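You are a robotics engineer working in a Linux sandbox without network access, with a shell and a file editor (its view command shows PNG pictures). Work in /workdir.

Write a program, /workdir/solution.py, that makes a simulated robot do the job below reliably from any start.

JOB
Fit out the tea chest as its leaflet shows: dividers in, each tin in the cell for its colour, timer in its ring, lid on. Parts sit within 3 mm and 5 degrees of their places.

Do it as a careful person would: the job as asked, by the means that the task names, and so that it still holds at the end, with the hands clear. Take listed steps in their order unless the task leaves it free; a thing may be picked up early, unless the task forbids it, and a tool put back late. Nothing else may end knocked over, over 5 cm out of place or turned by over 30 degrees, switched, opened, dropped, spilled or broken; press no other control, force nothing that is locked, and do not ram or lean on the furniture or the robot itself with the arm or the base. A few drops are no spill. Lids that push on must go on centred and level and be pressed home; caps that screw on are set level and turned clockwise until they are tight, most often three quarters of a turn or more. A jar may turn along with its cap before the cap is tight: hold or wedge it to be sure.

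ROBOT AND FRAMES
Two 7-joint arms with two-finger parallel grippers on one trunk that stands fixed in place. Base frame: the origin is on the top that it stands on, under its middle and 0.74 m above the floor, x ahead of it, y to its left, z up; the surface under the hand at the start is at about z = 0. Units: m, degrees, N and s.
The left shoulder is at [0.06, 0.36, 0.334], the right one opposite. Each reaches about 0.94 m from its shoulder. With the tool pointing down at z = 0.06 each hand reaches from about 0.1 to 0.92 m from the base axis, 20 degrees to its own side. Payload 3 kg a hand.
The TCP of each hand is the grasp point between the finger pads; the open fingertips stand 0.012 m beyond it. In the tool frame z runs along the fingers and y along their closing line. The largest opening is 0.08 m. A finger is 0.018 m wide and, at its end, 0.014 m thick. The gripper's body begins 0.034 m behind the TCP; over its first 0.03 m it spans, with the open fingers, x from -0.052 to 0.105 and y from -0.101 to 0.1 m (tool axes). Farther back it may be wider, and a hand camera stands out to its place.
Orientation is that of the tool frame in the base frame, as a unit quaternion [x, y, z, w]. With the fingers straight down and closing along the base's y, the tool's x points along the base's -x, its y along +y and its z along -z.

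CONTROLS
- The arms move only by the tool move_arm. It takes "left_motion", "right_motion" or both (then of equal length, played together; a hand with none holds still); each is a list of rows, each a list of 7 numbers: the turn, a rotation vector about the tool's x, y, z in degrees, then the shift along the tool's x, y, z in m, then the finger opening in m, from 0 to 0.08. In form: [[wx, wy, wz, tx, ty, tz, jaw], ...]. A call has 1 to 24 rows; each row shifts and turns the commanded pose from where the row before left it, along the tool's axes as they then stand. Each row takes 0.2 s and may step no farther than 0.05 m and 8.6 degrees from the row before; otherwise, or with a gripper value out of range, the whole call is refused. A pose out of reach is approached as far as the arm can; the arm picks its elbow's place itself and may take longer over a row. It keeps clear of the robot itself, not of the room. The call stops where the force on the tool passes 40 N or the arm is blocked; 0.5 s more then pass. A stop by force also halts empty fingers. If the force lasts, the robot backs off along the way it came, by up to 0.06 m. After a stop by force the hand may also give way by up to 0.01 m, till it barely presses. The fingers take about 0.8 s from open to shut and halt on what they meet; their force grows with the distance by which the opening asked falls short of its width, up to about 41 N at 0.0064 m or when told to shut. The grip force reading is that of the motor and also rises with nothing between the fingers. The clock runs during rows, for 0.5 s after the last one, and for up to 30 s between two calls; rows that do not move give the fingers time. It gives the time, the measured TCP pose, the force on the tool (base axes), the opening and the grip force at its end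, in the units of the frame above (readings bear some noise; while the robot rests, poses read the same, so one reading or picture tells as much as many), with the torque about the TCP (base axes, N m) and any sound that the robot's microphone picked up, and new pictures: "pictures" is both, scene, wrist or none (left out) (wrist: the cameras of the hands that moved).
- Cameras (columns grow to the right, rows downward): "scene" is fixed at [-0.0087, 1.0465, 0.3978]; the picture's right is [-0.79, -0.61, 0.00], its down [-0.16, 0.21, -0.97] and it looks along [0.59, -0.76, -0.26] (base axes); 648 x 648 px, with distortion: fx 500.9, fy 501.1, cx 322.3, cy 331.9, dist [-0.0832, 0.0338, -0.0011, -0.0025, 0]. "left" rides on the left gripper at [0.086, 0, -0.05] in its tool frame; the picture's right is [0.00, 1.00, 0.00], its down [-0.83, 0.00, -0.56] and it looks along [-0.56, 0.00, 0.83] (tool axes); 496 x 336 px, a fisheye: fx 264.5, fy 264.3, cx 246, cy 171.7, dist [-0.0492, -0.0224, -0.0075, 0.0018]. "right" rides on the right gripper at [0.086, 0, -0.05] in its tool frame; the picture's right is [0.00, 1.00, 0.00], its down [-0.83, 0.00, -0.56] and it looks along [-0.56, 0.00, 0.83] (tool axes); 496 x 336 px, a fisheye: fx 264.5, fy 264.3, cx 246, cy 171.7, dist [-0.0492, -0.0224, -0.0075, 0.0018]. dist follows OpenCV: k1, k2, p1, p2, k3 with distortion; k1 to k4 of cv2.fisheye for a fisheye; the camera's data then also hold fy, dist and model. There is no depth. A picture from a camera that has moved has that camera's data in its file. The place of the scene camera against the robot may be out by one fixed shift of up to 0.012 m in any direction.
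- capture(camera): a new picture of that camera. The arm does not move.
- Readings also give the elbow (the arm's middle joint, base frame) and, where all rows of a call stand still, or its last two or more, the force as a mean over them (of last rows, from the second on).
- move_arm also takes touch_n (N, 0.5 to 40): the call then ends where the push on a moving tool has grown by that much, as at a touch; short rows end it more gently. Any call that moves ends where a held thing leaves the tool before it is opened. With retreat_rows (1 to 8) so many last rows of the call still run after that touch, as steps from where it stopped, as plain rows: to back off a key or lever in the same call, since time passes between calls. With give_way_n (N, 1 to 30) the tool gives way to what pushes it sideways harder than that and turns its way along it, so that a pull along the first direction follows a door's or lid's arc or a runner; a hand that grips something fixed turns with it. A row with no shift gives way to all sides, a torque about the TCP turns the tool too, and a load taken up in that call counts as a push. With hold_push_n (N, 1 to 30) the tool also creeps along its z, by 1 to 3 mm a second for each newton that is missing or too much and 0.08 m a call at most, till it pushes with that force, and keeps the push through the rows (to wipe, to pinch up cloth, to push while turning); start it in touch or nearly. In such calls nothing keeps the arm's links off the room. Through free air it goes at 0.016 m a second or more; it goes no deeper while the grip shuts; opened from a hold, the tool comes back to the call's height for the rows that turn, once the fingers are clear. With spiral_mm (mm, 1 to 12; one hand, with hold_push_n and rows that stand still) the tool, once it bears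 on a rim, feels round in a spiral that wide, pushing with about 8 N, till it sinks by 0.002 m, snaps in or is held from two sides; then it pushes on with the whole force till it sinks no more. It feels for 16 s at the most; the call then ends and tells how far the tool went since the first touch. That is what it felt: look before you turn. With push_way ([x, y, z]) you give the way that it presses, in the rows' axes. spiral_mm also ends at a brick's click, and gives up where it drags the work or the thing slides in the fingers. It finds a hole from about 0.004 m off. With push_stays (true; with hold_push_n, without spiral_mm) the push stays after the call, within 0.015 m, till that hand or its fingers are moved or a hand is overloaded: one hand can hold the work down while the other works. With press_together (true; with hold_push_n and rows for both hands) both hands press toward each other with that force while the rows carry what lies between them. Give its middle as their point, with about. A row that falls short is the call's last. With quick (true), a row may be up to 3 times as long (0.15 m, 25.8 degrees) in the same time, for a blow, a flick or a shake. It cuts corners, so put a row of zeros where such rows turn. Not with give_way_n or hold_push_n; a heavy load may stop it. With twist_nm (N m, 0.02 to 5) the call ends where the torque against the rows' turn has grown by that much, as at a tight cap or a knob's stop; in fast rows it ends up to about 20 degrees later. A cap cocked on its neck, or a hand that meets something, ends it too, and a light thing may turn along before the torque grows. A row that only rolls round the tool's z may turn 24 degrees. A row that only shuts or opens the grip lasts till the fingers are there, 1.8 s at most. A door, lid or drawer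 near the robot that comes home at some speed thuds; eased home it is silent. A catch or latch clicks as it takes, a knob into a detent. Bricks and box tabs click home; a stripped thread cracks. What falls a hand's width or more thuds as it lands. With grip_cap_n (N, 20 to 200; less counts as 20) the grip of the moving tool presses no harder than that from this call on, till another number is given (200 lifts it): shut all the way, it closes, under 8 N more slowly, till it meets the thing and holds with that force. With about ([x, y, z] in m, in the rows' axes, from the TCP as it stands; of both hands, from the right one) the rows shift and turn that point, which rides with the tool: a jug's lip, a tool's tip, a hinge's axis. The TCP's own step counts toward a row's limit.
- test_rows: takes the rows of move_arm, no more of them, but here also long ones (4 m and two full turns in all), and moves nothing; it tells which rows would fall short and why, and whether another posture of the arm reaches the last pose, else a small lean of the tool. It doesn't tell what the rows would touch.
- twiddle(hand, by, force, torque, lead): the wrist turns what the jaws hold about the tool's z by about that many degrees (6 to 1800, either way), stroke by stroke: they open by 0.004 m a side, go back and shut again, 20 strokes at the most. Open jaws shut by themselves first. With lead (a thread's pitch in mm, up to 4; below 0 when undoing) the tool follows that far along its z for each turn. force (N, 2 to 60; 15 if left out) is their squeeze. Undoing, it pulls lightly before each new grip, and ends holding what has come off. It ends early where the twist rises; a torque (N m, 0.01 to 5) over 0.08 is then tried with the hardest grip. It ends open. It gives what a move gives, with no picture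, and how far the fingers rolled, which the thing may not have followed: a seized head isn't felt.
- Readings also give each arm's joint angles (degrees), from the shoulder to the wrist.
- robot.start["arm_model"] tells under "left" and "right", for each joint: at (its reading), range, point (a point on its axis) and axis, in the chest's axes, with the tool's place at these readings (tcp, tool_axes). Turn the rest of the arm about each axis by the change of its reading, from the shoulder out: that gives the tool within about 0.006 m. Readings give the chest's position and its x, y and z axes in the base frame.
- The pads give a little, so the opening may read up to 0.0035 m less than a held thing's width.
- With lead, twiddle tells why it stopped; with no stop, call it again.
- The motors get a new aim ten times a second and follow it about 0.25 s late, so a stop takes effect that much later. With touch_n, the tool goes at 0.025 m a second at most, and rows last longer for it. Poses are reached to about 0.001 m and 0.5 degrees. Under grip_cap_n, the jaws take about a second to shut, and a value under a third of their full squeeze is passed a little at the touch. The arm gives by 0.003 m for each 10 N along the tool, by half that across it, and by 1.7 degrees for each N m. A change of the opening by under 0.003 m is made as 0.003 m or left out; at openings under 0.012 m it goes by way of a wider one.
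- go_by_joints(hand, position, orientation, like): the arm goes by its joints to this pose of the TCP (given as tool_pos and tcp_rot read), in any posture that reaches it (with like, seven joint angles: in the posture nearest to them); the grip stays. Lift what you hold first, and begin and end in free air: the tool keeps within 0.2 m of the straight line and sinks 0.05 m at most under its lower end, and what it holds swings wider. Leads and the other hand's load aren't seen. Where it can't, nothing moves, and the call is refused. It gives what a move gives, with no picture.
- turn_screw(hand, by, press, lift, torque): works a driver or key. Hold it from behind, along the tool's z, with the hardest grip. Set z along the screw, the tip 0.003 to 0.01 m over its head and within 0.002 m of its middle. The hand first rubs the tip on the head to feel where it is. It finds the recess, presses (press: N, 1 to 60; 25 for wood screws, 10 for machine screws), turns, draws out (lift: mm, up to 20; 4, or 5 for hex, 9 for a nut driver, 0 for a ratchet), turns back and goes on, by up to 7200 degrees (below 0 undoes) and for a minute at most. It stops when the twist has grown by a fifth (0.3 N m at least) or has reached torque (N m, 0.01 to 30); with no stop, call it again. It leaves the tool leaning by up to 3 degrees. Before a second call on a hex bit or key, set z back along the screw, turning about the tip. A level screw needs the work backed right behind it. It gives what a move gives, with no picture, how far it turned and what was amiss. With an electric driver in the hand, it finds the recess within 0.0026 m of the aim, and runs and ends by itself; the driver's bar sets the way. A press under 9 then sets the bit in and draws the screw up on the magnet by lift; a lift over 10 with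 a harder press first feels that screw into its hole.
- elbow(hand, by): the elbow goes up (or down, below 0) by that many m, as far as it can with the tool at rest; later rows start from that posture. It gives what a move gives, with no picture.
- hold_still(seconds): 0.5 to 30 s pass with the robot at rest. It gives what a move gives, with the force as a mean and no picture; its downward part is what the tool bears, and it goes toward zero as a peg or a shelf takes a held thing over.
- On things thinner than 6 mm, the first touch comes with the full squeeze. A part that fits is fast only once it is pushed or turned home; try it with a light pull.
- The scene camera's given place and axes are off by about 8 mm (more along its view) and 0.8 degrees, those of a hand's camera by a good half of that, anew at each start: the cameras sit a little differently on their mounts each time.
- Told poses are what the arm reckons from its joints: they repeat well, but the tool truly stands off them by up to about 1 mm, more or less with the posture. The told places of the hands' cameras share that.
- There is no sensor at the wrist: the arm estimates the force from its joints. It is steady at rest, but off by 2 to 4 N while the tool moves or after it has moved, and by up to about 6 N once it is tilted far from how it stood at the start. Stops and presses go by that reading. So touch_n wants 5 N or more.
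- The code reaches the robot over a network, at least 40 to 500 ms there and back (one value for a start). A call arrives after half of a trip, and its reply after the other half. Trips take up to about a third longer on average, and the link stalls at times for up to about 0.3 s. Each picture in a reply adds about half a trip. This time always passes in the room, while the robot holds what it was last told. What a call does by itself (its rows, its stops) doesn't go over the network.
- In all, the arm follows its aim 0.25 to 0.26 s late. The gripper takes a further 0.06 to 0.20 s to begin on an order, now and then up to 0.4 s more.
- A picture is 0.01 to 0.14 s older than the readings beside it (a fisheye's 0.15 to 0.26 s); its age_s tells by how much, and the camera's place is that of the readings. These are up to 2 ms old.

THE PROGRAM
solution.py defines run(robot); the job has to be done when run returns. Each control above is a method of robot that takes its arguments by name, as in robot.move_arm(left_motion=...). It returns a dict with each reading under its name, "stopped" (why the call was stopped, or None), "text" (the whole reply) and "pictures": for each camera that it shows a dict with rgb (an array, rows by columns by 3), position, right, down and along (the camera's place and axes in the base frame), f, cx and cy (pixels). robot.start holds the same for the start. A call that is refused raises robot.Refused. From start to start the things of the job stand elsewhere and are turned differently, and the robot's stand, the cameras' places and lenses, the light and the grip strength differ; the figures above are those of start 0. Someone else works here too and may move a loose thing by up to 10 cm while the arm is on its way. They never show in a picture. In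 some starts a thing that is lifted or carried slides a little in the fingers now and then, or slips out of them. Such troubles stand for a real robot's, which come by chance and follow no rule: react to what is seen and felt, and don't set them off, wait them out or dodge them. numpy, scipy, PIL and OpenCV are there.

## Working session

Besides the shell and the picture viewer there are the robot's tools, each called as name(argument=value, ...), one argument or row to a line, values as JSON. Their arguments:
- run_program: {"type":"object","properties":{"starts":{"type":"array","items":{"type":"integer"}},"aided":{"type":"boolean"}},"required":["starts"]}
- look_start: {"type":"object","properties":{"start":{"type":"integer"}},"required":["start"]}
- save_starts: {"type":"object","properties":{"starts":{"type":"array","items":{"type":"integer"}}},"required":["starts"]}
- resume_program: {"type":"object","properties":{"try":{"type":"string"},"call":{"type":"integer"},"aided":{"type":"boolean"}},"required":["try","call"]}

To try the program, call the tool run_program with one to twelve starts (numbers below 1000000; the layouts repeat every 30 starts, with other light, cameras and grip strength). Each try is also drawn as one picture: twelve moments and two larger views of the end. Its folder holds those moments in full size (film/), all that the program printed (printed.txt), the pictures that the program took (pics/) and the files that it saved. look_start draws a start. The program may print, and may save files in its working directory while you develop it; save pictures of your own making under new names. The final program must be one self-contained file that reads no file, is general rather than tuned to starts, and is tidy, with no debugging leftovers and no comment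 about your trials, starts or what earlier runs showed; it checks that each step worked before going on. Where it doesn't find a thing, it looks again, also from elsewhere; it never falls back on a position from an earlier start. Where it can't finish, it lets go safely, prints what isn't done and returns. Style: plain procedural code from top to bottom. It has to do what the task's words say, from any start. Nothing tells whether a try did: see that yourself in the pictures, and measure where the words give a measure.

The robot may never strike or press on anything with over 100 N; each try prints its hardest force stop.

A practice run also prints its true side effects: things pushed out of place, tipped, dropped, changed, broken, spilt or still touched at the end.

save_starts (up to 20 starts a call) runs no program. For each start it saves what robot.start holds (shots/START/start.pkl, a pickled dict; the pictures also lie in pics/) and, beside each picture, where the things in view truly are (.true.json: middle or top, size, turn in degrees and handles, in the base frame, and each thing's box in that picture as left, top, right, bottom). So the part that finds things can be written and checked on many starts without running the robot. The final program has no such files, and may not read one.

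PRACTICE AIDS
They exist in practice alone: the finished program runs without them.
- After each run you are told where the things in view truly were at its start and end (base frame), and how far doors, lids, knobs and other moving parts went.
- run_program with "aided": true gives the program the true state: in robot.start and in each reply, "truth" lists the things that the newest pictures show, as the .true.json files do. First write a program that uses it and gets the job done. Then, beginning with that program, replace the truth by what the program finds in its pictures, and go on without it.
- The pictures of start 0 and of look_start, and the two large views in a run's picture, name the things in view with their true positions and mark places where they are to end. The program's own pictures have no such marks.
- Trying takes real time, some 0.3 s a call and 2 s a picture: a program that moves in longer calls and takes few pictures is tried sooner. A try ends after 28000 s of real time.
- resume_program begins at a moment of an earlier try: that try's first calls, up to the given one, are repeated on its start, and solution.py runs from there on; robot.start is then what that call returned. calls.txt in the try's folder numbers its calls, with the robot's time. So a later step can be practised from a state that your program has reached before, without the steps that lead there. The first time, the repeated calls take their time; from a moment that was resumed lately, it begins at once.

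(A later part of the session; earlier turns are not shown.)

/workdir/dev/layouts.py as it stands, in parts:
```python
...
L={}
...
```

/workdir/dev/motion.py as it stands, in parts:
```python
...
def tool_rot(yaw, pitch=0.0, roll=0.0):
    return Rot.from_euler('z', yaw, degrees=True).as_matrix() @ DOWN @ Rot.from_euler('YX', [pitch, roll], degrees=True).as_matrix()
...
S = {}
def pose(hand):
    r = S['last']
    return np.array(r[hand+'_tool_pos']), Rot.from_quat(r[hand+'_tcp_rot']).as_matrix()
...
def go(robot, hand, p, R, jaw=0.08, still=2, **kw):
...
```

View /workdir/v/a.png

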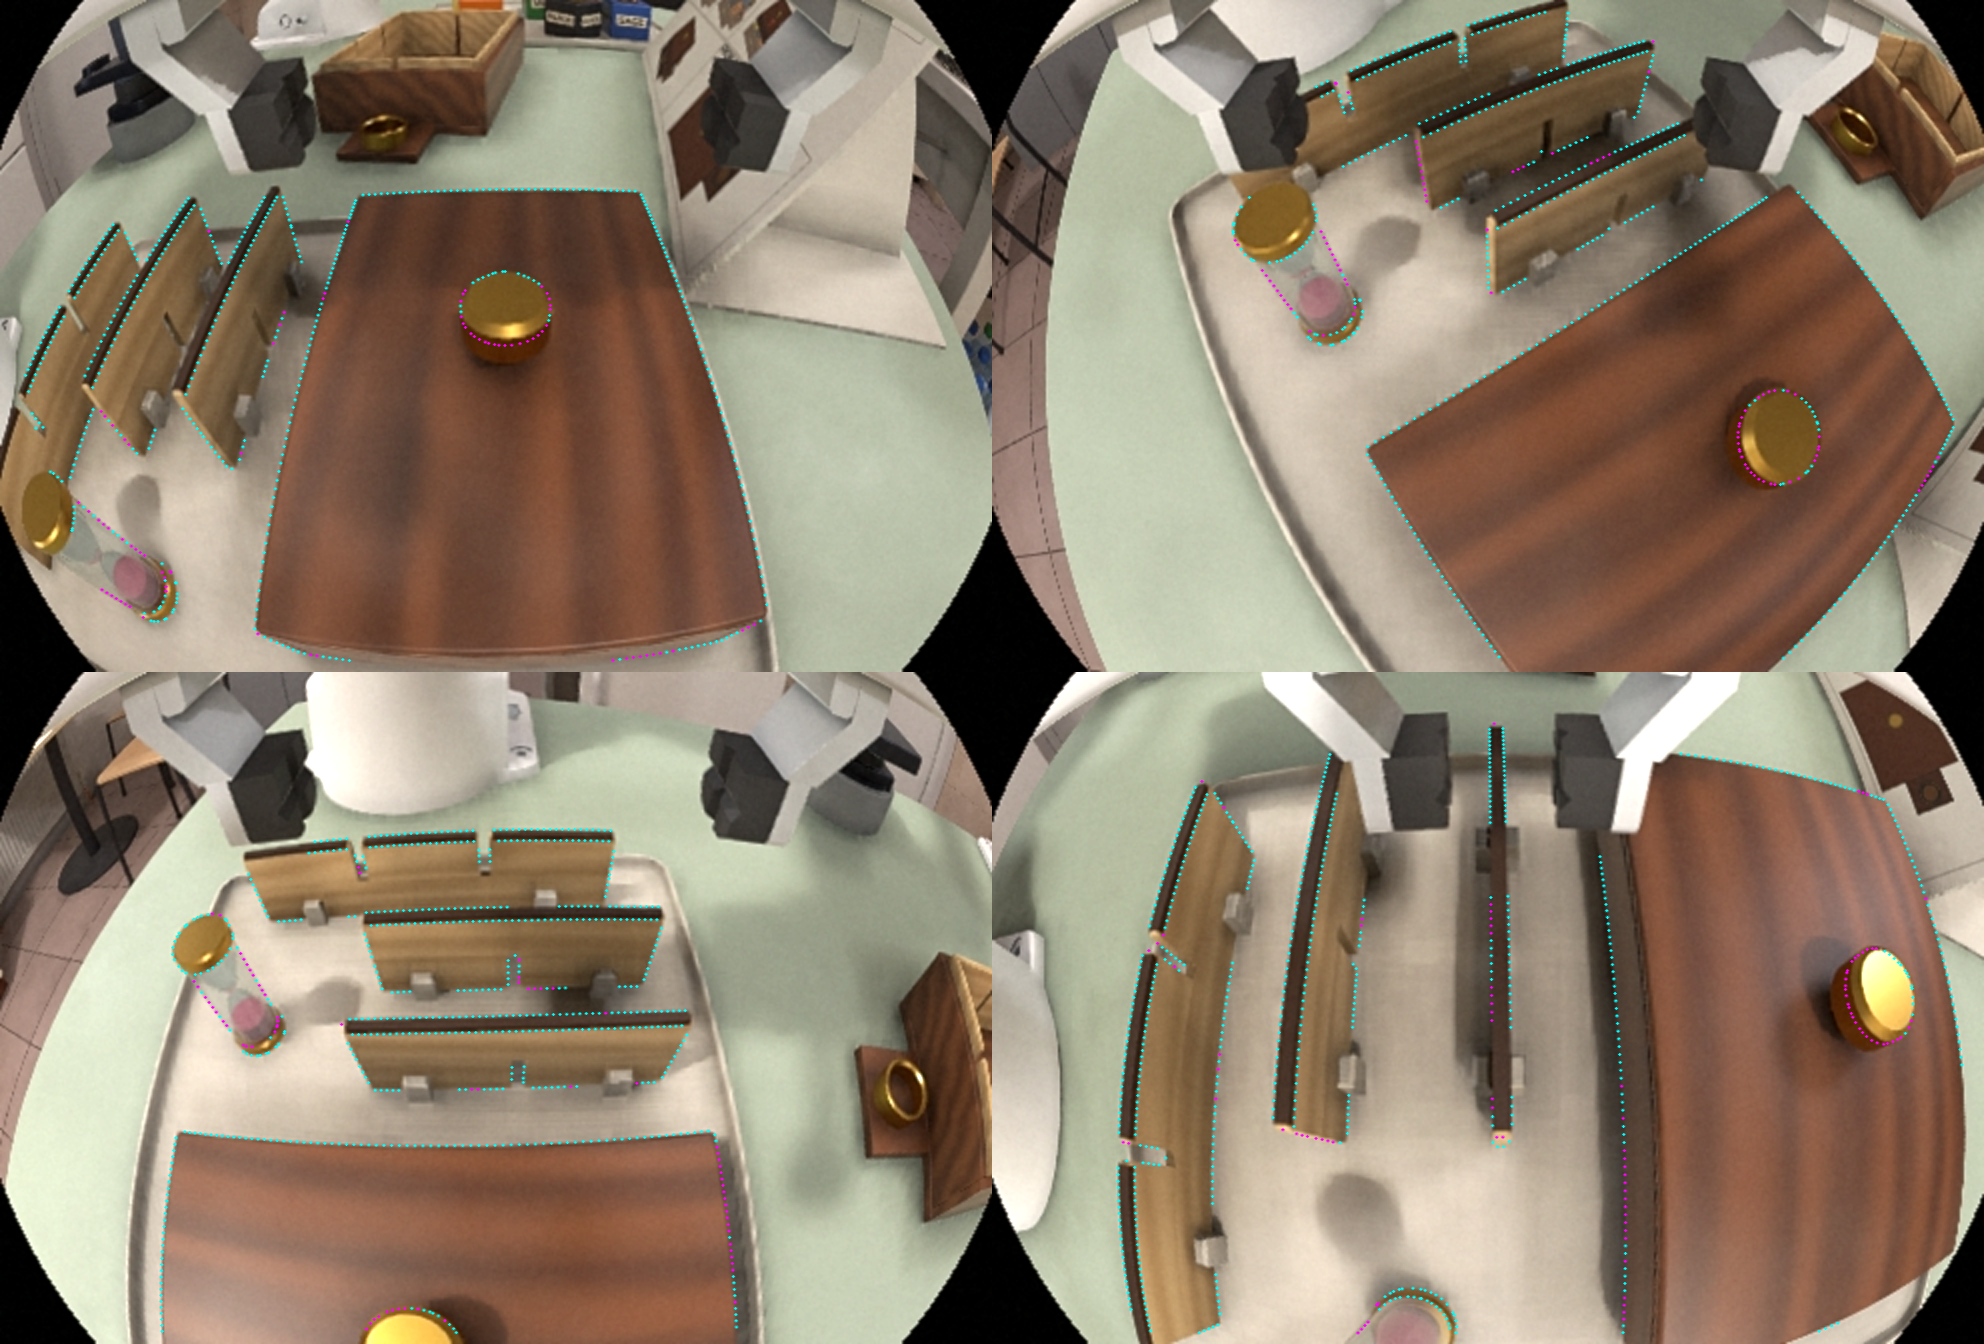

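View /workdir/v/b.png

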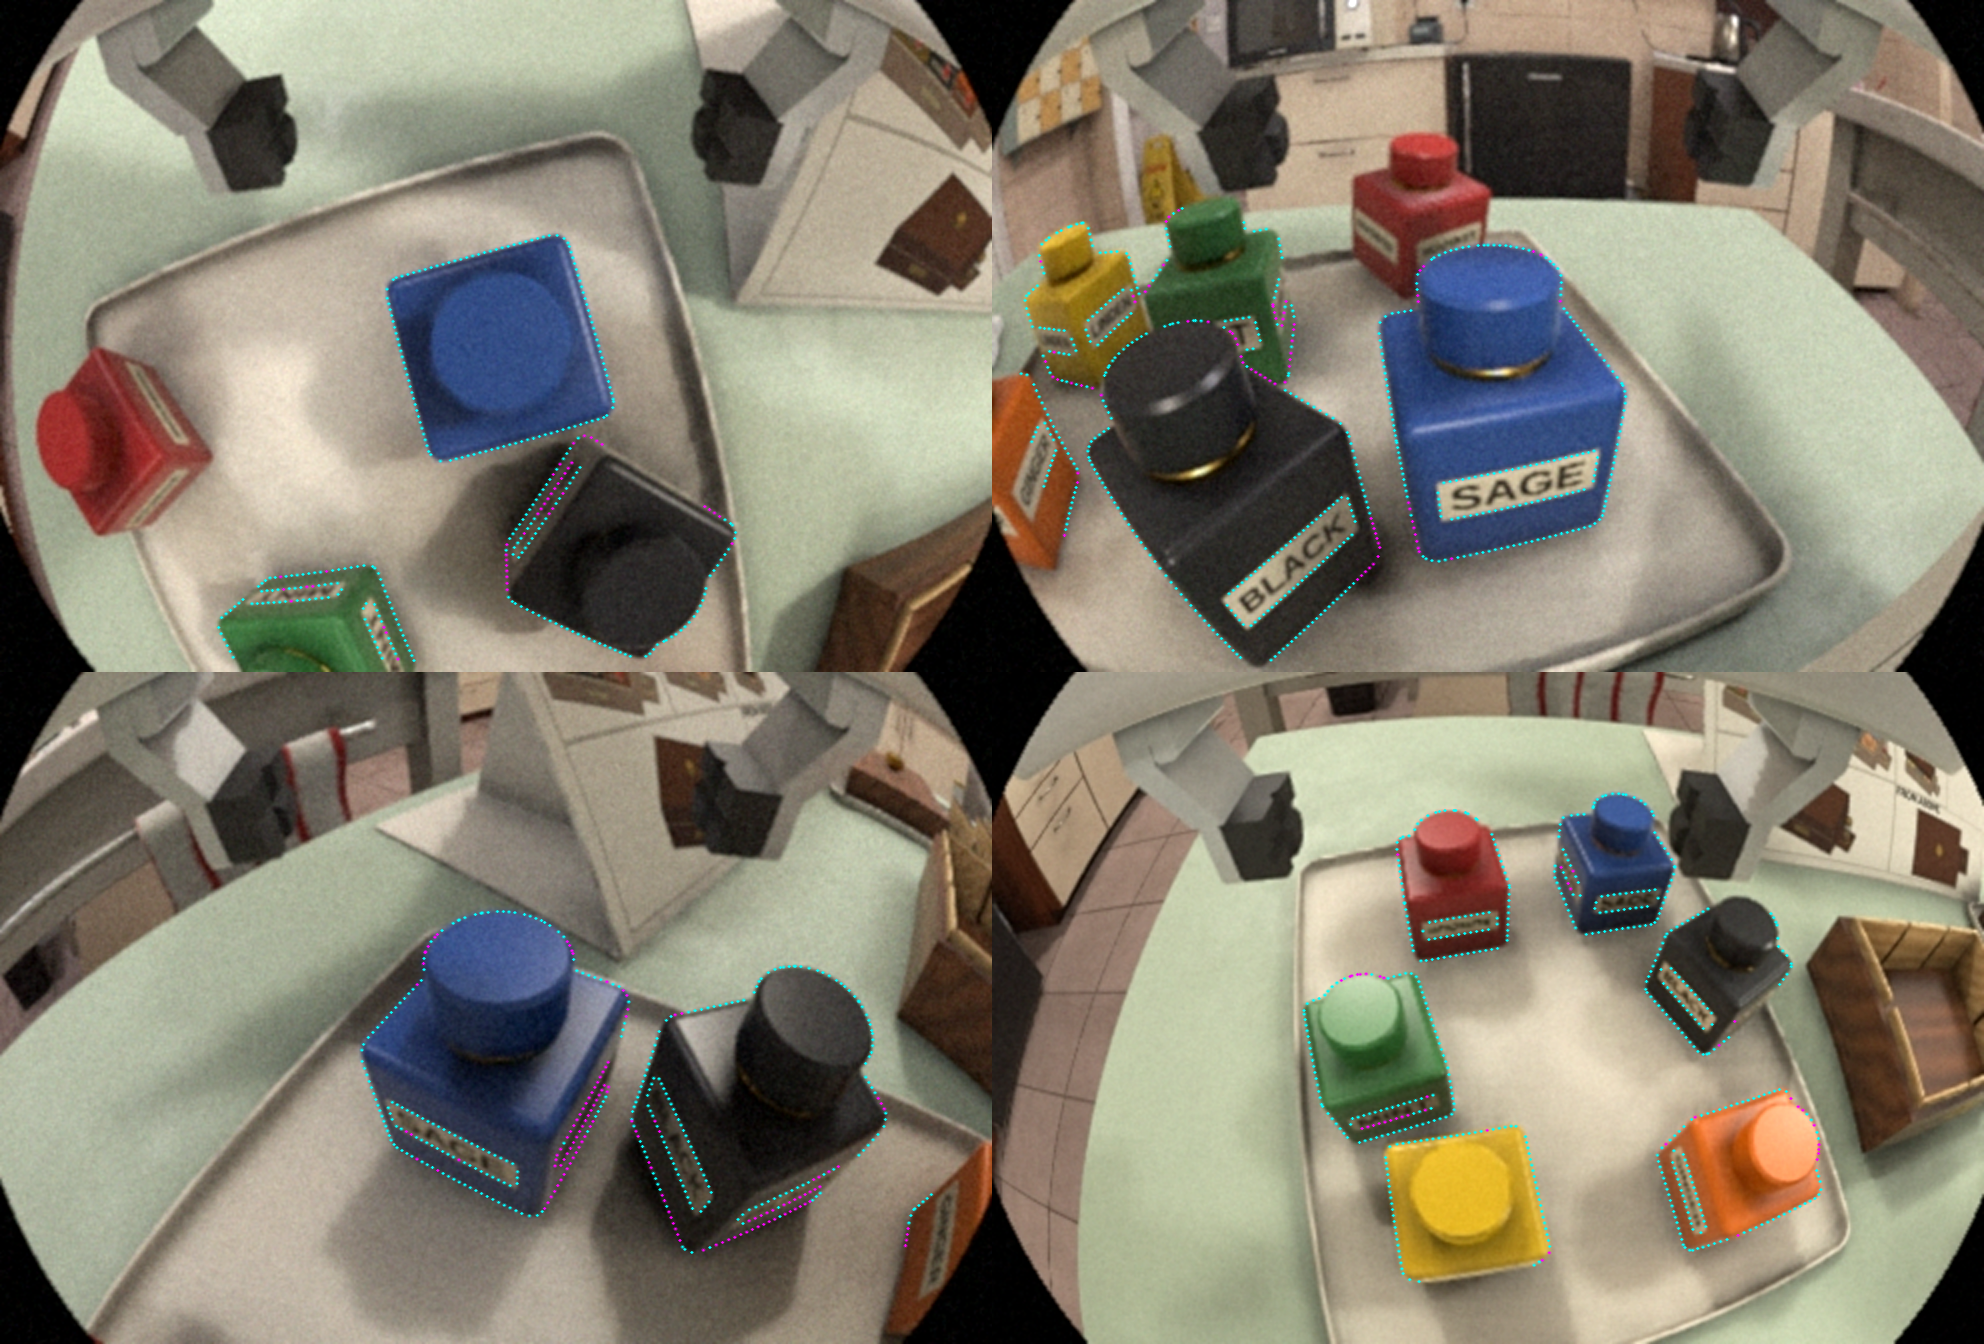

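```bash
cd /workdir
python3 - <<'EOF'
import sys; sys.path.insert(0,'dev')
from layouts import L
lay={s:(round(d['long divider'][0][0][0],3),round(d['long divider'][0][0][1],3),d['long divider'][0][1]) for s,d in L.items()}
lay={s:tuple(map(float,lay[s])) for s in (25,21,24,19,0,16,8,29,27,18,23,22,1,13)}
src=open('dev/motion.py').read()+'''
LAY=%r
def long_rows(p0, R0, poses, jaw):
    rows = []
    for p, R in poses:
        rows.append([*map(float, np.degrees(Rot.from_matrix(R0.T@R).as_rotvec())), *map(float, R0.T@(p-p0)), jaw])
        p0, R0 = p, R
    return rows
def short(r):
    t = r['text']
    if 'short by' not in t: return 'ok'
    w = 'B' if 'body' in t else 'A' if 'other arm' in t else 'J'
    return w + t.split('short by ')[1].split(' m')[0][1:] + ('*' if 'no clear' not in t else '')
def run(robot):
    S['last'] = robot.start
    p, R = pose('right')
    go(robot, 'right', [p[0], p[1], 0.35], R)
    p, R = pose('left')
    go(robot, 'left', [p[0], p[1], 0.34], R)
    go(robot, 'left', [0.40, 0.45, 0.30], tool_rot(0))
    go(robot, 'right', [0.36, -0.1, 0.32], tool_rot(0))
    go(robot, 'right', [0.33, 0.0, 0.15], tool_rot(90, 15))
    p, R = pose('right'); cmd = p.copy(); rng = np.random.default_rng(0)
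    steps = [[0,0,-0.005]]*4 + [[0,0,0.02],[0,0,-0.02]] + [[0.0003,0,0]]*4 + [[-0.0003,0,0]]*4 + [[0,0.0005,0]]*3 + [[0,-0.0005,0]]*3 + [[0,0,-0.02],[0,0,0.02],[0.03,0,0],[-0.03,0,0],[0,0.03,0],[0,-0.03,0],[0,0,-0.005],[0,0,-0.02]]
    for d in steps:
        cmd += d
        S['last'] = robot.move_arm(right_motion=[[0,0,0,*map(float, R.T@d),0.08]]+[[0,0,0,0,0,0,0.08]]*2)
        q, Q = pose('right'); print(np.round(np.array(d)*1000,1), 'dev', np.round((q-cmd)*1000,1), np.round(np.degrees(Rot.from_matrix(Q@R.T).as_rotvec()),2), S['last']['right_contact_force'])
    C = [(0.0,0),(0.03,15),(0.06,0),(0.06,20),(0.065,35),(0.075,25),(0.075,40),(0.08,55)]
    def probe(hand, sign, dyaw):
        print(hand, sign, S['last'][hand+'_joint angles'], C)
        for k, (x, y, ly) in LAY.items():
            c = np.array([x, y, 0.049]); u = np.array([np.cos(np.radians(ly)), np.sin(np.radians(ly)), 0]); out = []
            for s, pitch in C:
                g = c + sign*s*u; R = tool_rot(ly+dyaw, pitch)
                r = robot.test_rows(**{hand+'_motion': long_rows(*pose(hand), [(g+[0,0,0.04]+sign*0.06*u, R), (g+[0,0,0.025], R), (g, R)], 0.02)})
                out.append(short(r))
            print('  ', k, ' '.join('%%-7s'%%o for o in out))
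    go(robot, 'right', [0.30, -0.1, 0.16], tool_rot(102, 30)); probe('right', -1, 180)
    go(robot, 'right', [0.40, -0.3, 0.25], tool_rot(0, 0))
    go(robot, 'right', [0.32, -0.6, 0.16], tool_rot(-78, 30)); probe('right', 1, 0)
    go(robot, 'right', [0.40, -0.65, 0.3], tool_rot(0, 0))
    go(robot, 'left', [0.35, 0.1, 0.25], tool_rot(-130, 0))
    go(robot, 'left', [0.30, -0.1, 0.16], tool_rot(-258, 30)); probe('left', -1, 180)
''' % lay
open('solution.py','w').write(src)
EOF
```

```text
(no output)
```

run_program(
  starts=[25],
)

```text
start 25: the program ran to its end; ended at 107 s after 375 calls; force stops 0; side effects: none; picture: runs/008_start25/film.png
truly, at the start (base frame, m): tea chest middle [0.317, 0.05, 0.031], turned -87.0 degrees; long divider middle [0.184, -0.328, 0.029], turned -78.0 degrees; short divider middle [0.224, -0.277, 0.029], turned 12.0 degrees; short divider middle [0.273, -0.266, 0.029], turned 12.0 degrees; red tea tin middle [0.428, 0.49, 0.041], turned 141.0 degrees; green tea tin middle [0.299, 0.495, 0.041], turned -118.0 degrees; blue tea tin middle [0.429, 0.363, 0.041], turned -80.0 degrees; yellow tea tin middle [0.208, 0.391, 0.041], turned -58.0 degrees; black tea tin middle [0.336, 0.347, 0.041], turned -80.0 degrees; orange tea tin middle [0.244, 0.331, 0.041], turned -80.0 degrees; sand timer middle [0.272, -0.389, 0.039], turned -78.0 degrees; tea chest lid middle [0.383, -0.275, 0.034], turned -78.0 degrees; tea chest leaflet middle [0.548, 0.014, 0.133], turned -90.0 degrees; filter hopper middle [0.88, 0.04, 0.313], turned 40.0 degrees; water filter jug middle [0.896, 0.054, 0.225], turned 40.0 degrees; parts tray middle [0.33, 0.408, 0.007], turned -80.0 degrees
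truly, at the end (base frame, m): tea chest middle [0.317, 0.05, 0.031], turned -87.0 degrees; long divider middle [0.184, -0.328, 0.029], turned -78.0 degrees; short divider middle [0.224, -0.277, 0.029], turned 12.0 degrees; short divider middle [0.273, -0.266, 0.029], turned 12.0 degrees; red tea tin middle [0.428, 0.49, 0.041], turned 141.0 degrees; green tea tin middle [0.299, 0.495, 0.041], turned -118.0 degrees; blue tea tin middle [0.429, 0.363, 0.041], turned -80.0 degrees; yellow tea tin middle [0.208, 0.391, 0.041], turned -58.0 degrees; black tea tin middle [0.336, 0.347, 0.041], turned -80.0 degrees; orange tea tin middle [0.244, 0.331, 0.041], turned -80.0 degrees; sand timer middle [0.272, -0.389, 0.039], turned -78.0 degrees; tea chest lid middle [0.383, -0.275, 0.034], turned -78.0 degrees; parts tray middle [0.309, -0.302, 0.01], turned -78.0 degrees; tea chest leaflet middle [0.548, 0.014, 0.133], turned -90.0 degrees
  J.016   J.036   B.005   B.052  
   22 J.146   J.105   J.104   J.078   J.041   J.061   B.03    B.017  
   1 J.164*  J.135   J.128   B.12    J.077   B.103   J.063   B.053  
   13 J.15*   J.11    J.128   J.084   J.052   J.065   B.038   B.027  
right 1 [-11.4, -0.9, -37.7, 146.1, 15.0, 62.2, 18.7] [(0.0, 0), (0.03, 15), (0.06, 0), (0.06, 20), (0.065, 35), (0.075, 25), (0.075, 40), (0.08, 55)]
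   25 J.114   J.065   J.069   J.028   J.027   J.06    B.01    B.005  
   21 J.086   J.035   J.041   J.056   ok      J.017*  ok      ok     
   24 J.086   J.034   J.041   J.05*   ok      J.012*  ok      ok     
   19 J.078   J.022   J.036   J.038*  ok      ok      ok      ok     
   0 J.106   J.055   J.065   J.018   J.014   J.048   ok      ok     
   16 J.11    J.064   J.069   J.025   J.018   J.05    B.004   ok     
   8 J.101   J.051   J.058   J.009   B.012   J.032*  ok      ok     
   29 J.155*  J.103   J.104   J.062   J.007   J.034   B.048   B.032  
   27 J.056   J.005*  J.019*  J.011*  ok      ok      ok      ok     
   18 J.051   J.057*  J.01*   ok      ok      ok      ok      ok     
   23 J.054   J.06*   J.016*  J.008*  ok      ok      ok      ok     
   22 J.039   J.039*  J.059*  ok      ok      ok      ok      ok     
   1 J.021*  J.007*  J.027*  ok      ok      ok      ok      ok     
   13 J.028   J.02*   J.042*  ok      ok      ok      ok      ok     
left -1 [14.7, 14.5, 38.6, 148.7, -32.1, -8.5, -174.8] [(0.0, 0), (0.03, 15), (0.06, 0), (0.06, 20), (0.065, 35), (0.075, 25), (0.075, 40), (0.08, 55)]
   25 B.048   B.01    B.054   B.036   B.019   B.017   B.009   B.004  
   21 B.044   B.016   B.063   B.046   B.028   B.026   B.014   ok     
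   24 B.039   B.012   B.059   B.041   B.023   B.021   B.008   ok     
   19 B.044   B.02    B.007   B.053   B.035   B.034   B.021   B.006  
   0 B.02    B.044   B.027   B.008   ok      ok      ok      ok     
   16 B.012   B.034   B.017   ok      ok      ok      ok      ok     
   8 B.016   B.041   B.025   B.005   ok      ok      ok      ok     
   29 ok      ok      ok      ok      ok      ok      ok      J.014  
   27 B.076   B.054   B.041   B.031   B.016   B.014   B.004   B.052  
   18 B.083   B.061   B.048   B.039   B.027   B.025   B.015   B.064  
   23 B.074   B.052   B.04    B.029   B.016   B.014   B.004   B.052  
   22 B.091   B.07    B.057   B.05    B.039   B.038   B.028   B.017  
   1 B.11    B.094   B.082   B.077   B.07    B.066   B.063   B.052  
   13 B.093   B.074   B.062   B.056   B.047   B.044   B.037   B.027
```

```bash
cd /workdir && head -48 $(ls -d runs/*_start25 | tail -1)/printed.txt | cut -c1-150
```

```text
[ 0.  0. -5.] dev [0.3 0.4 0.4] [0. 0. 0.] [0.3, 0.6, 0.4]
[ 0.  0. -5.] dev [0.2 0.5 0.1] [0. 0. 0.] [-0.1, 1.8, 1.0]
[ 0.  0. -5.] dev [-0.2  0.2  0.4] [0. 0. 0.] [-0.5, 0.5, 1.5]
[ 0.  0. -5.] dev [-0.3  0.   0.1] [0. 0. 0.] [-0.2, -0.5, 0.4]
[ 0.  0. 20.] dev [-0.1 -0.2  0.1] [0. 0. 0.] [-0.6, 0.6, -1.2]
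[  0.   0. -20.] dev [-0.2 -0.1  0.8] [0. 0. 0.] [-0.4, 1.0, 0.0]
[0.3 0.  0. ] dev [-0.5 -0.1  0.8] [0. 0. 0.] [-0.3, 1.0, -0.2]
[0.3 0.  0. ] dev [-0.8 -0.1  0.8] [0. 0. 0.] [-0.5, 0.9, -0.1]
[0.3 0.  0. ] dev [-0.2  0.6  0.8] [0. 0. 0.] [-1.0, 1.1, -0.6]
[0.3 0.  0. ] dev [ 0.3 -0.3  0.9] [0. 0. 0.] [-0.7, 1.0, 0.1]
[-0.3  0.   0. ] dev [ 0.6 -0.3  0.8] [0. 0. 0.] [-0.7, 0.8, 0.0]
[-0.3  0.   0. ] dev [0.1 0.7 0.8] [0. 0. 0.] [-1.2, 0.9, -0.2]
[-0.3  0.   0. ] dev [0.4 0.7 0.8] [0. 0. 0.] [-1.2, 0.8, -0.1]
[-0.3  0.   0. ] dev [ 0.  -0.1  0.7] [0. 0. 0.] [-1.1, 0.6, 0.7]
[0.  0.5 0. ] dev [ 0.  -0.6  0.7] [0. 0. 0.] [-0.8, 0.6, 0.7]
[0.  0.5 0. ] dev [-0.1  0.4  0.6] [0. 0. 0.] [-0.3, 0.7, 0.1]
[0.  0.5 0. ] dev [-0.1 -0.1  0.6] [0. 0. 0.] [-0.2, 0.8, 0.2]
[ 0.  -0.5  0. ] dev [-0.1  0.4  0.6] [0. 0. 0.] [-0.3, 0.6, 0.2]
[ 0.  -0.5  0. ] dev [-0.1  0.9  0.6] [0. 0. 0.] [-0.4, 0.6, 0.0]
[ 0.  -0.5  0. ] dev [ 0.  -0.   0.6] [0. 0. 0.] [-1.1, 1.0, 0.6]
[  0.   0. -20.] dev [-0.3 -0.1  0.6] [0. 0. 0.] [-1.7, 1.2, 0.1]
[ 0.  0. 20.] dev [-0.1  0.3  0.7] [0. 0. 0.] [-1.7, 0.4, 0.1]
[30.  0.  0.] dev [ 0.1 -0.   0.3] [0.07 0.25 0.05] [-0.7, 0.8, 0.5]
[-30.   0.   0.] dev [0.5 0.3 0.4] [-0.01  0.17  0.06] [1.1, 0.4, -0.9]
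[ 0. 30.  0.] dev [ 0.2 -0.3  0.4] [ 0.    0.32 -0.04] [-0.1, 1.8, -0.1]
[  0. -30.   0.] dev [-0.2  0.2  0.3] [-0.01  0.17  0.06] [-0.8, 1.6, -1.5]
[ 0.  0. -5.] dev [-0.2  0.5  0.5] [0.07 0.25 0.05] [0.0, 0.5, -0.3]
[  0.   0. -20.] dev [-0.8  0.1  0.3] [-0.01  0.17  0.06] [-1.2, 0.8, 0.0]
right -1 [46.5, -3.0, 9.4, 149.6, -24.4, 57.6, -28.5] [(0.0, 0), (0.03, 15), (0.06, 0), (0.06, 20), (0.065, 35), (0.075, 25), (0.075, 40), (0.08, 55)]
   25 J.097   J.057   J.067   J.021   J.02    J.048   B.009   B.005  
   21 J.094   J.055   J.061   J.022   B.028   J.057   J.03    ok     
   24 J.086   J.048   J.054   J.018   B.023   J.048   B.009   ok     
   19 J.092   J.056   J.062   J.029   B.035   J.06    J.04    B.006  
   0 J.068   J.029   J.038   J.051   ok      J.011*  ok      ok     
   16 J.065   J.02    J.033   J.039*  ok      ok      ok      ok     
   8 J.067   J.027   J.035   J.048   ok      J.006*  ok      ok     
   29 J.021*  J.009*  J.03*   ok      ok      ok      ok      ok     
   27 J.127   J.09    J.093   B.075   J.018   J.038   B.005   B.052  
   18 B.145   J.096   J.097   J.067   J.028   J.048   B.016   B.063  
   23 J.125   J.089   J.09    J.06    J.016   J.036   B.005   B.052  
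   22 J.146   J.105   J.104   J.078   J.041   J.061   B.03    B.017  
   1 J.164*  J.135   J.128   B.12    J.077   B.103   J.063   B.053  
   13 J.15*   J.11    J.128   J.084   J.052   J.065   B.038   B.027  
right 1 [-11.4, -0.9, -37.7, 146.1, 15.0, 62.2, 18.7] [(0.0, 0), (0.03, 15), (0.06, 0), (0.06, 20), (0.065, 35), (0.075, 25), (0.075, 40), (0.08, 55)]
   25 J.114   J.065   J.069   J.028   J.027   J.06    B.01    B.005  
   21 J.086   J.035   J.041   J.056   ok      J.017*  ok      ok     
   24 J.086   J.034   J.041   J.05*   ok      J.012*  ok      ok     
   19 J.078   J.022   J.036   J.038*  ok      ok      ok      ok     
```

```bash
cd /workdir; ls dev runs; cat dev/motion.py; cat dev/vis0.py
```

```text
dev:
geo.py
geo_chest.py
geo_parts.py
geo_tin.py
layouts.py
motion.py
sheet.py
vis0.py

runs:
003_start1
004_start2
005_start25
006_start6
007_start6
008_start25
import numpy as np, cv2, pickle
from scipy.spatial.transform import Rotation as Rot

DOWN = np.diag([-1.0, 1.0, -1.0])
def tool_rot(yaw, pitch=0.0, roll=0.0):
    return Rot.from_euler('z', yaw, degrees=True).as_matrix() @ DOWN @ Rot.from_euler('YX', [pitch, roll], degrees=True).as_matrix()
def angles(hand, R):
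    yaw, p, r = Rot.from_matrix(R @ DOWN).as_euler('ZYX', degrees=True)
    mid = 90 if hand == 'right' else -90
    return np.array([(yaw-mid+180) % 360 + mid - 180, p, -r])
S = {}
def pose(hand):
    r = S['last']
    return np.array(r[hand+'_tool_pos']), Rot.from_quat(r[hand+'_tcp_rot']).as_matrix()
def rows_between(hand, p0, R0, p1, R1, jaw, step=0.045, turn=7.5):
    a0, a1 = angles(hand, R0), angles(hand, R1)
    n = int(max(1, np.ceil(np.linalg.norm(p1-p0)/step), np.ceil(np.linalg.norm(a1-a0)/turn)))
    rows = []
    R = R0
    for i in range(1, n+1):
        Rn = tool_rot(*(a0+(a1-a0)*i/n))
        rows.append([*np.degrees(Rot.from_matrix(R.T@Rn).as_rotvec()), *(R.T @ (p1-p0)/n), jaw])
        R = Rn
    return [[float(x) for x in r] for r in rows]
def go(robot, hand, p, R, jaw=0.08, still=2, **kw):
    p0, R0 = pose(hand)
    rows = rows_between(hand, p0, R0, np.array(p, float), R, jaw, **{k: kw.pop(k) for k in ('step','turn') if k in kw})
    rows += [[0,0,0,0,0,0,jaw]]*still
    for i in range(0, len(rows), 24):
        S['last'] = robot.move_arm(**{hand+'_motion': rows[i:i+24]}, **kw)
        if S['last']['stopped']: print('stopped', S['last']['stopped']); break
    q, Q = pose(hand)
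    if np.linalg.norm(q-p) > 0.003 or S.get('verbose'):
        print(hand, 'err mm', np.round((q-p)*1000,1), 'deg', np.round(np.degrees(Rot.from_matrix(R.T@Q).as_rotvec()),2), 't', S['last']['time'], S['last'][hand+'_joint angles'], S['last'][hand+'_contact_force'], S['last'][hand+'_gripper_width'])
    return S['last']
LOG = []
def snap(robot, hand, tag):
    r = robot.capture(camera=hand)
    S['last'] = {**S['last'], **r}
    LOG.append((tag, hand, S['last']))
    return r
def cam_at(target, dist, yaw, pitch):
    R = tool_rot(yaw, pitch)
    along = R @ np.array([-0.56, 0, 0.83]); along /= np.linalg.norm(along)
    return np.array(target) - dist*along - R @ np.array([0.086, 0, -0.05]), R
def views(robot, hand, tag, vs, zsafe=0.13):
    for tgt, yaw, pitch, d in vs:
        p, R = cam_at(tgt, d, yaw, pitch)
        p0, R0 = pose(hand)
        z = max(p0[2], p[2], zsafe)
        if z > p0[2]+0.003: go(robot, hand, [p0[0], p0[1], z], R0, still=0)
        if z > p[2]+0.003: go(robot, hand, [p[0], p[1], z], R, still=0)
        go(robot, hand, p, R)
        snap(robot, hand, tag)
import numpy as np, cv2
from scipy.spatial import ConvexHull
from scipy.spatial.transform import Rotation as Rot

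def frame(p=(0,0,0), R=None):
    T = np.eye(4); T[:3,3] = p
    if R is not None: T[:3,:3] = R
    return T
def turn(axis, deg): return Rot.from_euler(axis, deg, degrees=True).as_matrix()
def twist(x): return frame(x[:3], Rot.from_rotvec(x[3:]).as_matrix())
def apply(T, P): return P @ T[:3,:3].T + T[:3,3]
inv = np.linalg.inv

def solid(points, material):
    v = np.array(points, float); hull = ConvexHull(v)
    planes, face = np.unique(np.round(hull.equations, 6)+0.0, axis=0, return_inverse=True)
    face = face.ravel()
    edges = [(*np.delete(tri, k), face[i], face[j]) for i, tri in enumerate(hull.simplices)
             for k, j in enumerate(hull.neighbors[i]) if i < j and face[i] != face[j]]
    mid = (v.min(0)+v.max(0))/2
    return dict(v=v, planes=planes, edges=np.array(edges), material=material, mid=mid, radius=np.linalg.norm(v-mid, axis=1).max())
def box(x, y, z): return [(a,b,c) for a in x for b in y for c in z]
def lathe(profile, centre=(0,0), n=32):
    a = np.arange(n)*2*np.pi/n; k = 2/(1+np.cos(np.pi/n))
    return [(centre[0]+k*r*np.cos(t), centre[1]+k*r*np.sin(t), z) for r, z in profile for t in a]

def make_view(pic, hand):
    R = np.column_stack([pic['right'], pic['down'], pic['along']])
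    u, _, vt = np.linalg.svd(R)
    th = np.linspace(0, 1.3, 600); k = pic['dist']
    rgb = pic['rgb'].astype(np.float32)
    return dict(hand=hand, told=frame(pic['position'], u@vt), f=np.array([pic['f'], pic['fy']]), c=np.array([pic['cx'], pic['cy']]),
                th=th, thd=th*(1+k[0]*th**2+k[1]*th**4+k[2]*th**6+k[3]*th**8), rgb=rgb, size=rgb.shape[1::-1])
def project(view, q):
    r = np.hypot(q[...,0], q[...,1])+1e-12
    d = np.interp(np.arctan2(r, q[...,2]), view['th'], view['thd'], right=9.0)
    return q[...,:2]*(d/r)[...,None]*view['f']+view['c']
def rays(view, uv):
    m = (uv-view['c'])/view['f']; d = np.hypot(m[...,0], m[...,1])+1e-12
    th = np.interp(d, view['thd'], view['th'])
    return np.concatenate([m*(np.sin(th)/d)[...,None], np.cos(th)[...,None]], -1)
def cast(placed, dirs):
    """placed: list of (T_cam_obj, solids)."""
    best = np.full(len(dirs), np.inf); hit = np.full(len(dirs), -1); k = -1
    for T, solids in placed:
        o = -T[:3,:3].T@T[:3,3]; D = dirs@T[:3,:3]
        for s in solids:
            k += 1
            m = s['mid']-o; along = D@m
            idx = np.flatnonzero((m@m-along**2 < s['radius']**2) & (along > -s['radius']))
            if not len(idx): continue
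            den = D[idx]@s['planes'][:,:3].T
            t = -(s['planes'][:,:3]@o+s['planes'][:,3])/np.where(np.abs(den) < 1e-12, 1e-12, den)
            near = np.where(den < 0, t, -np.inf).max(1); far = np.where(den >= 0, t, np.inf).min(1)
            ok = (near < far) & (near > 0) & (near < best[idx])
            best[idx[ok]] = near[ok]; hit[idx[ok]] = k
    return best, hit
def sample(img, uv):
    sh = uv.shape[:-1]; uv = uv.reshape(-1, sh[-1], 2).astype(np.float32)
    return cv2.remap(img, uv[...,0], uv[...,1], cv2.INTER_LINEAR, borderMode=cv2.BORDER_REPLICATE).reshape(*sh, -1)
def outline(view, T, solids, others, step=3.0, clear=2.2):
    o = -T[:3,:3].T@T[:3,3]; out = []
    for k, s in enumerate(solids):
        front = s['planes'][:,:3]@o+s['planes'][:,3] > 0
        e = s['edges'][front[s['edges'][:,2]] != front[s['edges'][:,3]]]
        if not len(e): continue
        a, b = s['v'][e[:,0]], s['v'][e[:,1]]
        ra, rb = a-o, b-o
        px = np.linalg.norm(np.cross(ra, rb), axis=1)/np.linalg.norm(ra, axis=1)/np.linalg.norm(rb, axis=1)*view['f'][0]
        cum = np.cumsum(px); at = np.arange(step/2, cum[-1], step)
        i = np.searchsorted(cum, at); lam = 1-(cum[i]-at)/px[i]
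        P = a[i]+(b[i]-a[i])*lam[:,None]
        N = np.cross(ra[i], rb[i]); N /= np.linalg.norm(N, axis=1)[:,None]
        N *= np.sign(np.sum(N*(P-s['mid']), 1))[:,None]
        tan = (b-a)[i]; tan /= np.linalg.norm(tan, axis=1)[:,None]
        out.append(np.column_stack([P, N, tan, np.full(len(P), k), e[i,0], e[i,1], lam]))
    out = np.vstack(out); P, N, tan = out[:,:3], out[:,3:6], out[:,6:9]
    uv = project(view, apply(T, P))
    t = project(view, apply(T, P+1e-4*tan))-uv; t /= np.linalg.norm(t, axis=1)[:,None]+1e-12
    n = t[:,::-1]*[1,-1]; n *= np.sign(np.sum(n*(project(view, apply(T, P+1e-4*N))-uv), 1))[:,None]
    ok = np.all((uv > 5) & (uv < np.array(view['size'])-6), 1) & (np.linalg.norm((uv-view['c'])/view['f'], axis=1) < 0.9)
    out, uv, n, t = out[ok], uv[ok], n[ok], t[ok]
    offs = [(-0.4,0),(0.4,0),(-clear,0),(clear,0),(-1,2),(1,2),(-1,-2),(1,-2)]
    probe = np.stack([uv+a*n+b*t for a, b in offs], 1)
    placed = [(T, solids)]+others
    _, hit = cast(placed, rays(view, probe).reshape(-1,3)); hit = hit.reshape(len(uv), -1)
    mats = np.array([s['material'] for _, ss in placed for s in ss]+['ground'])[hit]
    ok = (hit[:,0] == out[:,9]) & (mats[:,0] != mats[:,1]) & np.all(mats[:,0::2] == mats[:,:1], 1) & np.all(mats[:,1::2] == mats[:,1:2], 1) & np.all(mats != 'robot', 1)
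    return dict(P=out[ok,:3], uv=uv[ok], n=n[ok], inside=mats[ok,0], outside=mats[ok,1], ref=out[ok,9:])
COLOUR = dict(ground=(140,145,125), dark=(70,42,30), light=(150,118,72), brass=(165,125,40), red=(140,30,35), green=(40,110,45), blue=(30,60,135), yellow=(175,145,20),
              black=(32,32,32), orange=(185,78,20), label=(175,165,135), band=(48,32,25), glass=(130,135,125), clip=(120,115,105))
def measure(view, S, reach, gamma=1.0):
    uv, n = S['uv'], S['n']; t = n[:,::-1]*[1,-1]
    r = np.arange(-reach-3, reach+3.01, 0.5)
    prof = sum(sample(view['rgb'], uv[:,None]+r[None,:,None]*n[:,None]+k*t[:,None]) for k in (-1,0,1))/3
    d = np.log(np.array([COLOUR[m] for m in S['outside']])+12.)-np.log(np.array([COLOUR[m] for m in S['inside']])+12.)
    d = d-0.7*d.mean(1)[:,None]; d /= np.linalg.norm(d, axis=1)[:,None]
    lg = np.einsum('nrc,nc->nr', np.log(prof+12), d)
    g = (lg[:,4:]-lg[:,:-4])[:,4:-4]; rr = r[6:-6]
    k = np.argmax(g*np.exp(-0.5*(rr/(reach*0.9))**2), 1); rows = np.arange(len(uv))
    strength = g[rows,k]
    win = ((prof/255)**gamma)[rows[:,None], k[:,None]+np.arange(13)]
    step = win[:,9:12].mean(1)-win[:,1:4].mean(1)
    s = np.einsum('nrc,nc->nr', win, step)
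    dg = s[:,2:]-s[:,:-2]
    j = np.clip(np.argmax(dg[:,2:-2], 1)+2, 1, 9)
    w = np.clip(dg-0.45*dg[rows,j][:,None], 0, None)*(np.abs(np.arange(11)-j[:,None]) <= 4)
    off = rr[k]+((w@np.arange(11))/(w.sum(1)+1e-12)-5)*0.5
    return off, strength
def finger_solids(width):
    out = []
    for s in (-1, 1):
        y = lambda a, b: (s*(width/2+a), s*(width/2+b))
        out.append(solid(box((-0.011,0.011), y(-0.001,0.016), (-0.011,0.013)), 'robot'))
        out.append(solid(box((-0.011,0.011), y(0.003,0.016), (-0.010,))+box((-0.012,0.012), y(0.0,0.029), (-0.04,)), 'robot'))
    out.append(solid(box((-0.032,0.032), (-0.102,0.102), (-0.1,-0.034)), 'robot'))
    return out
```

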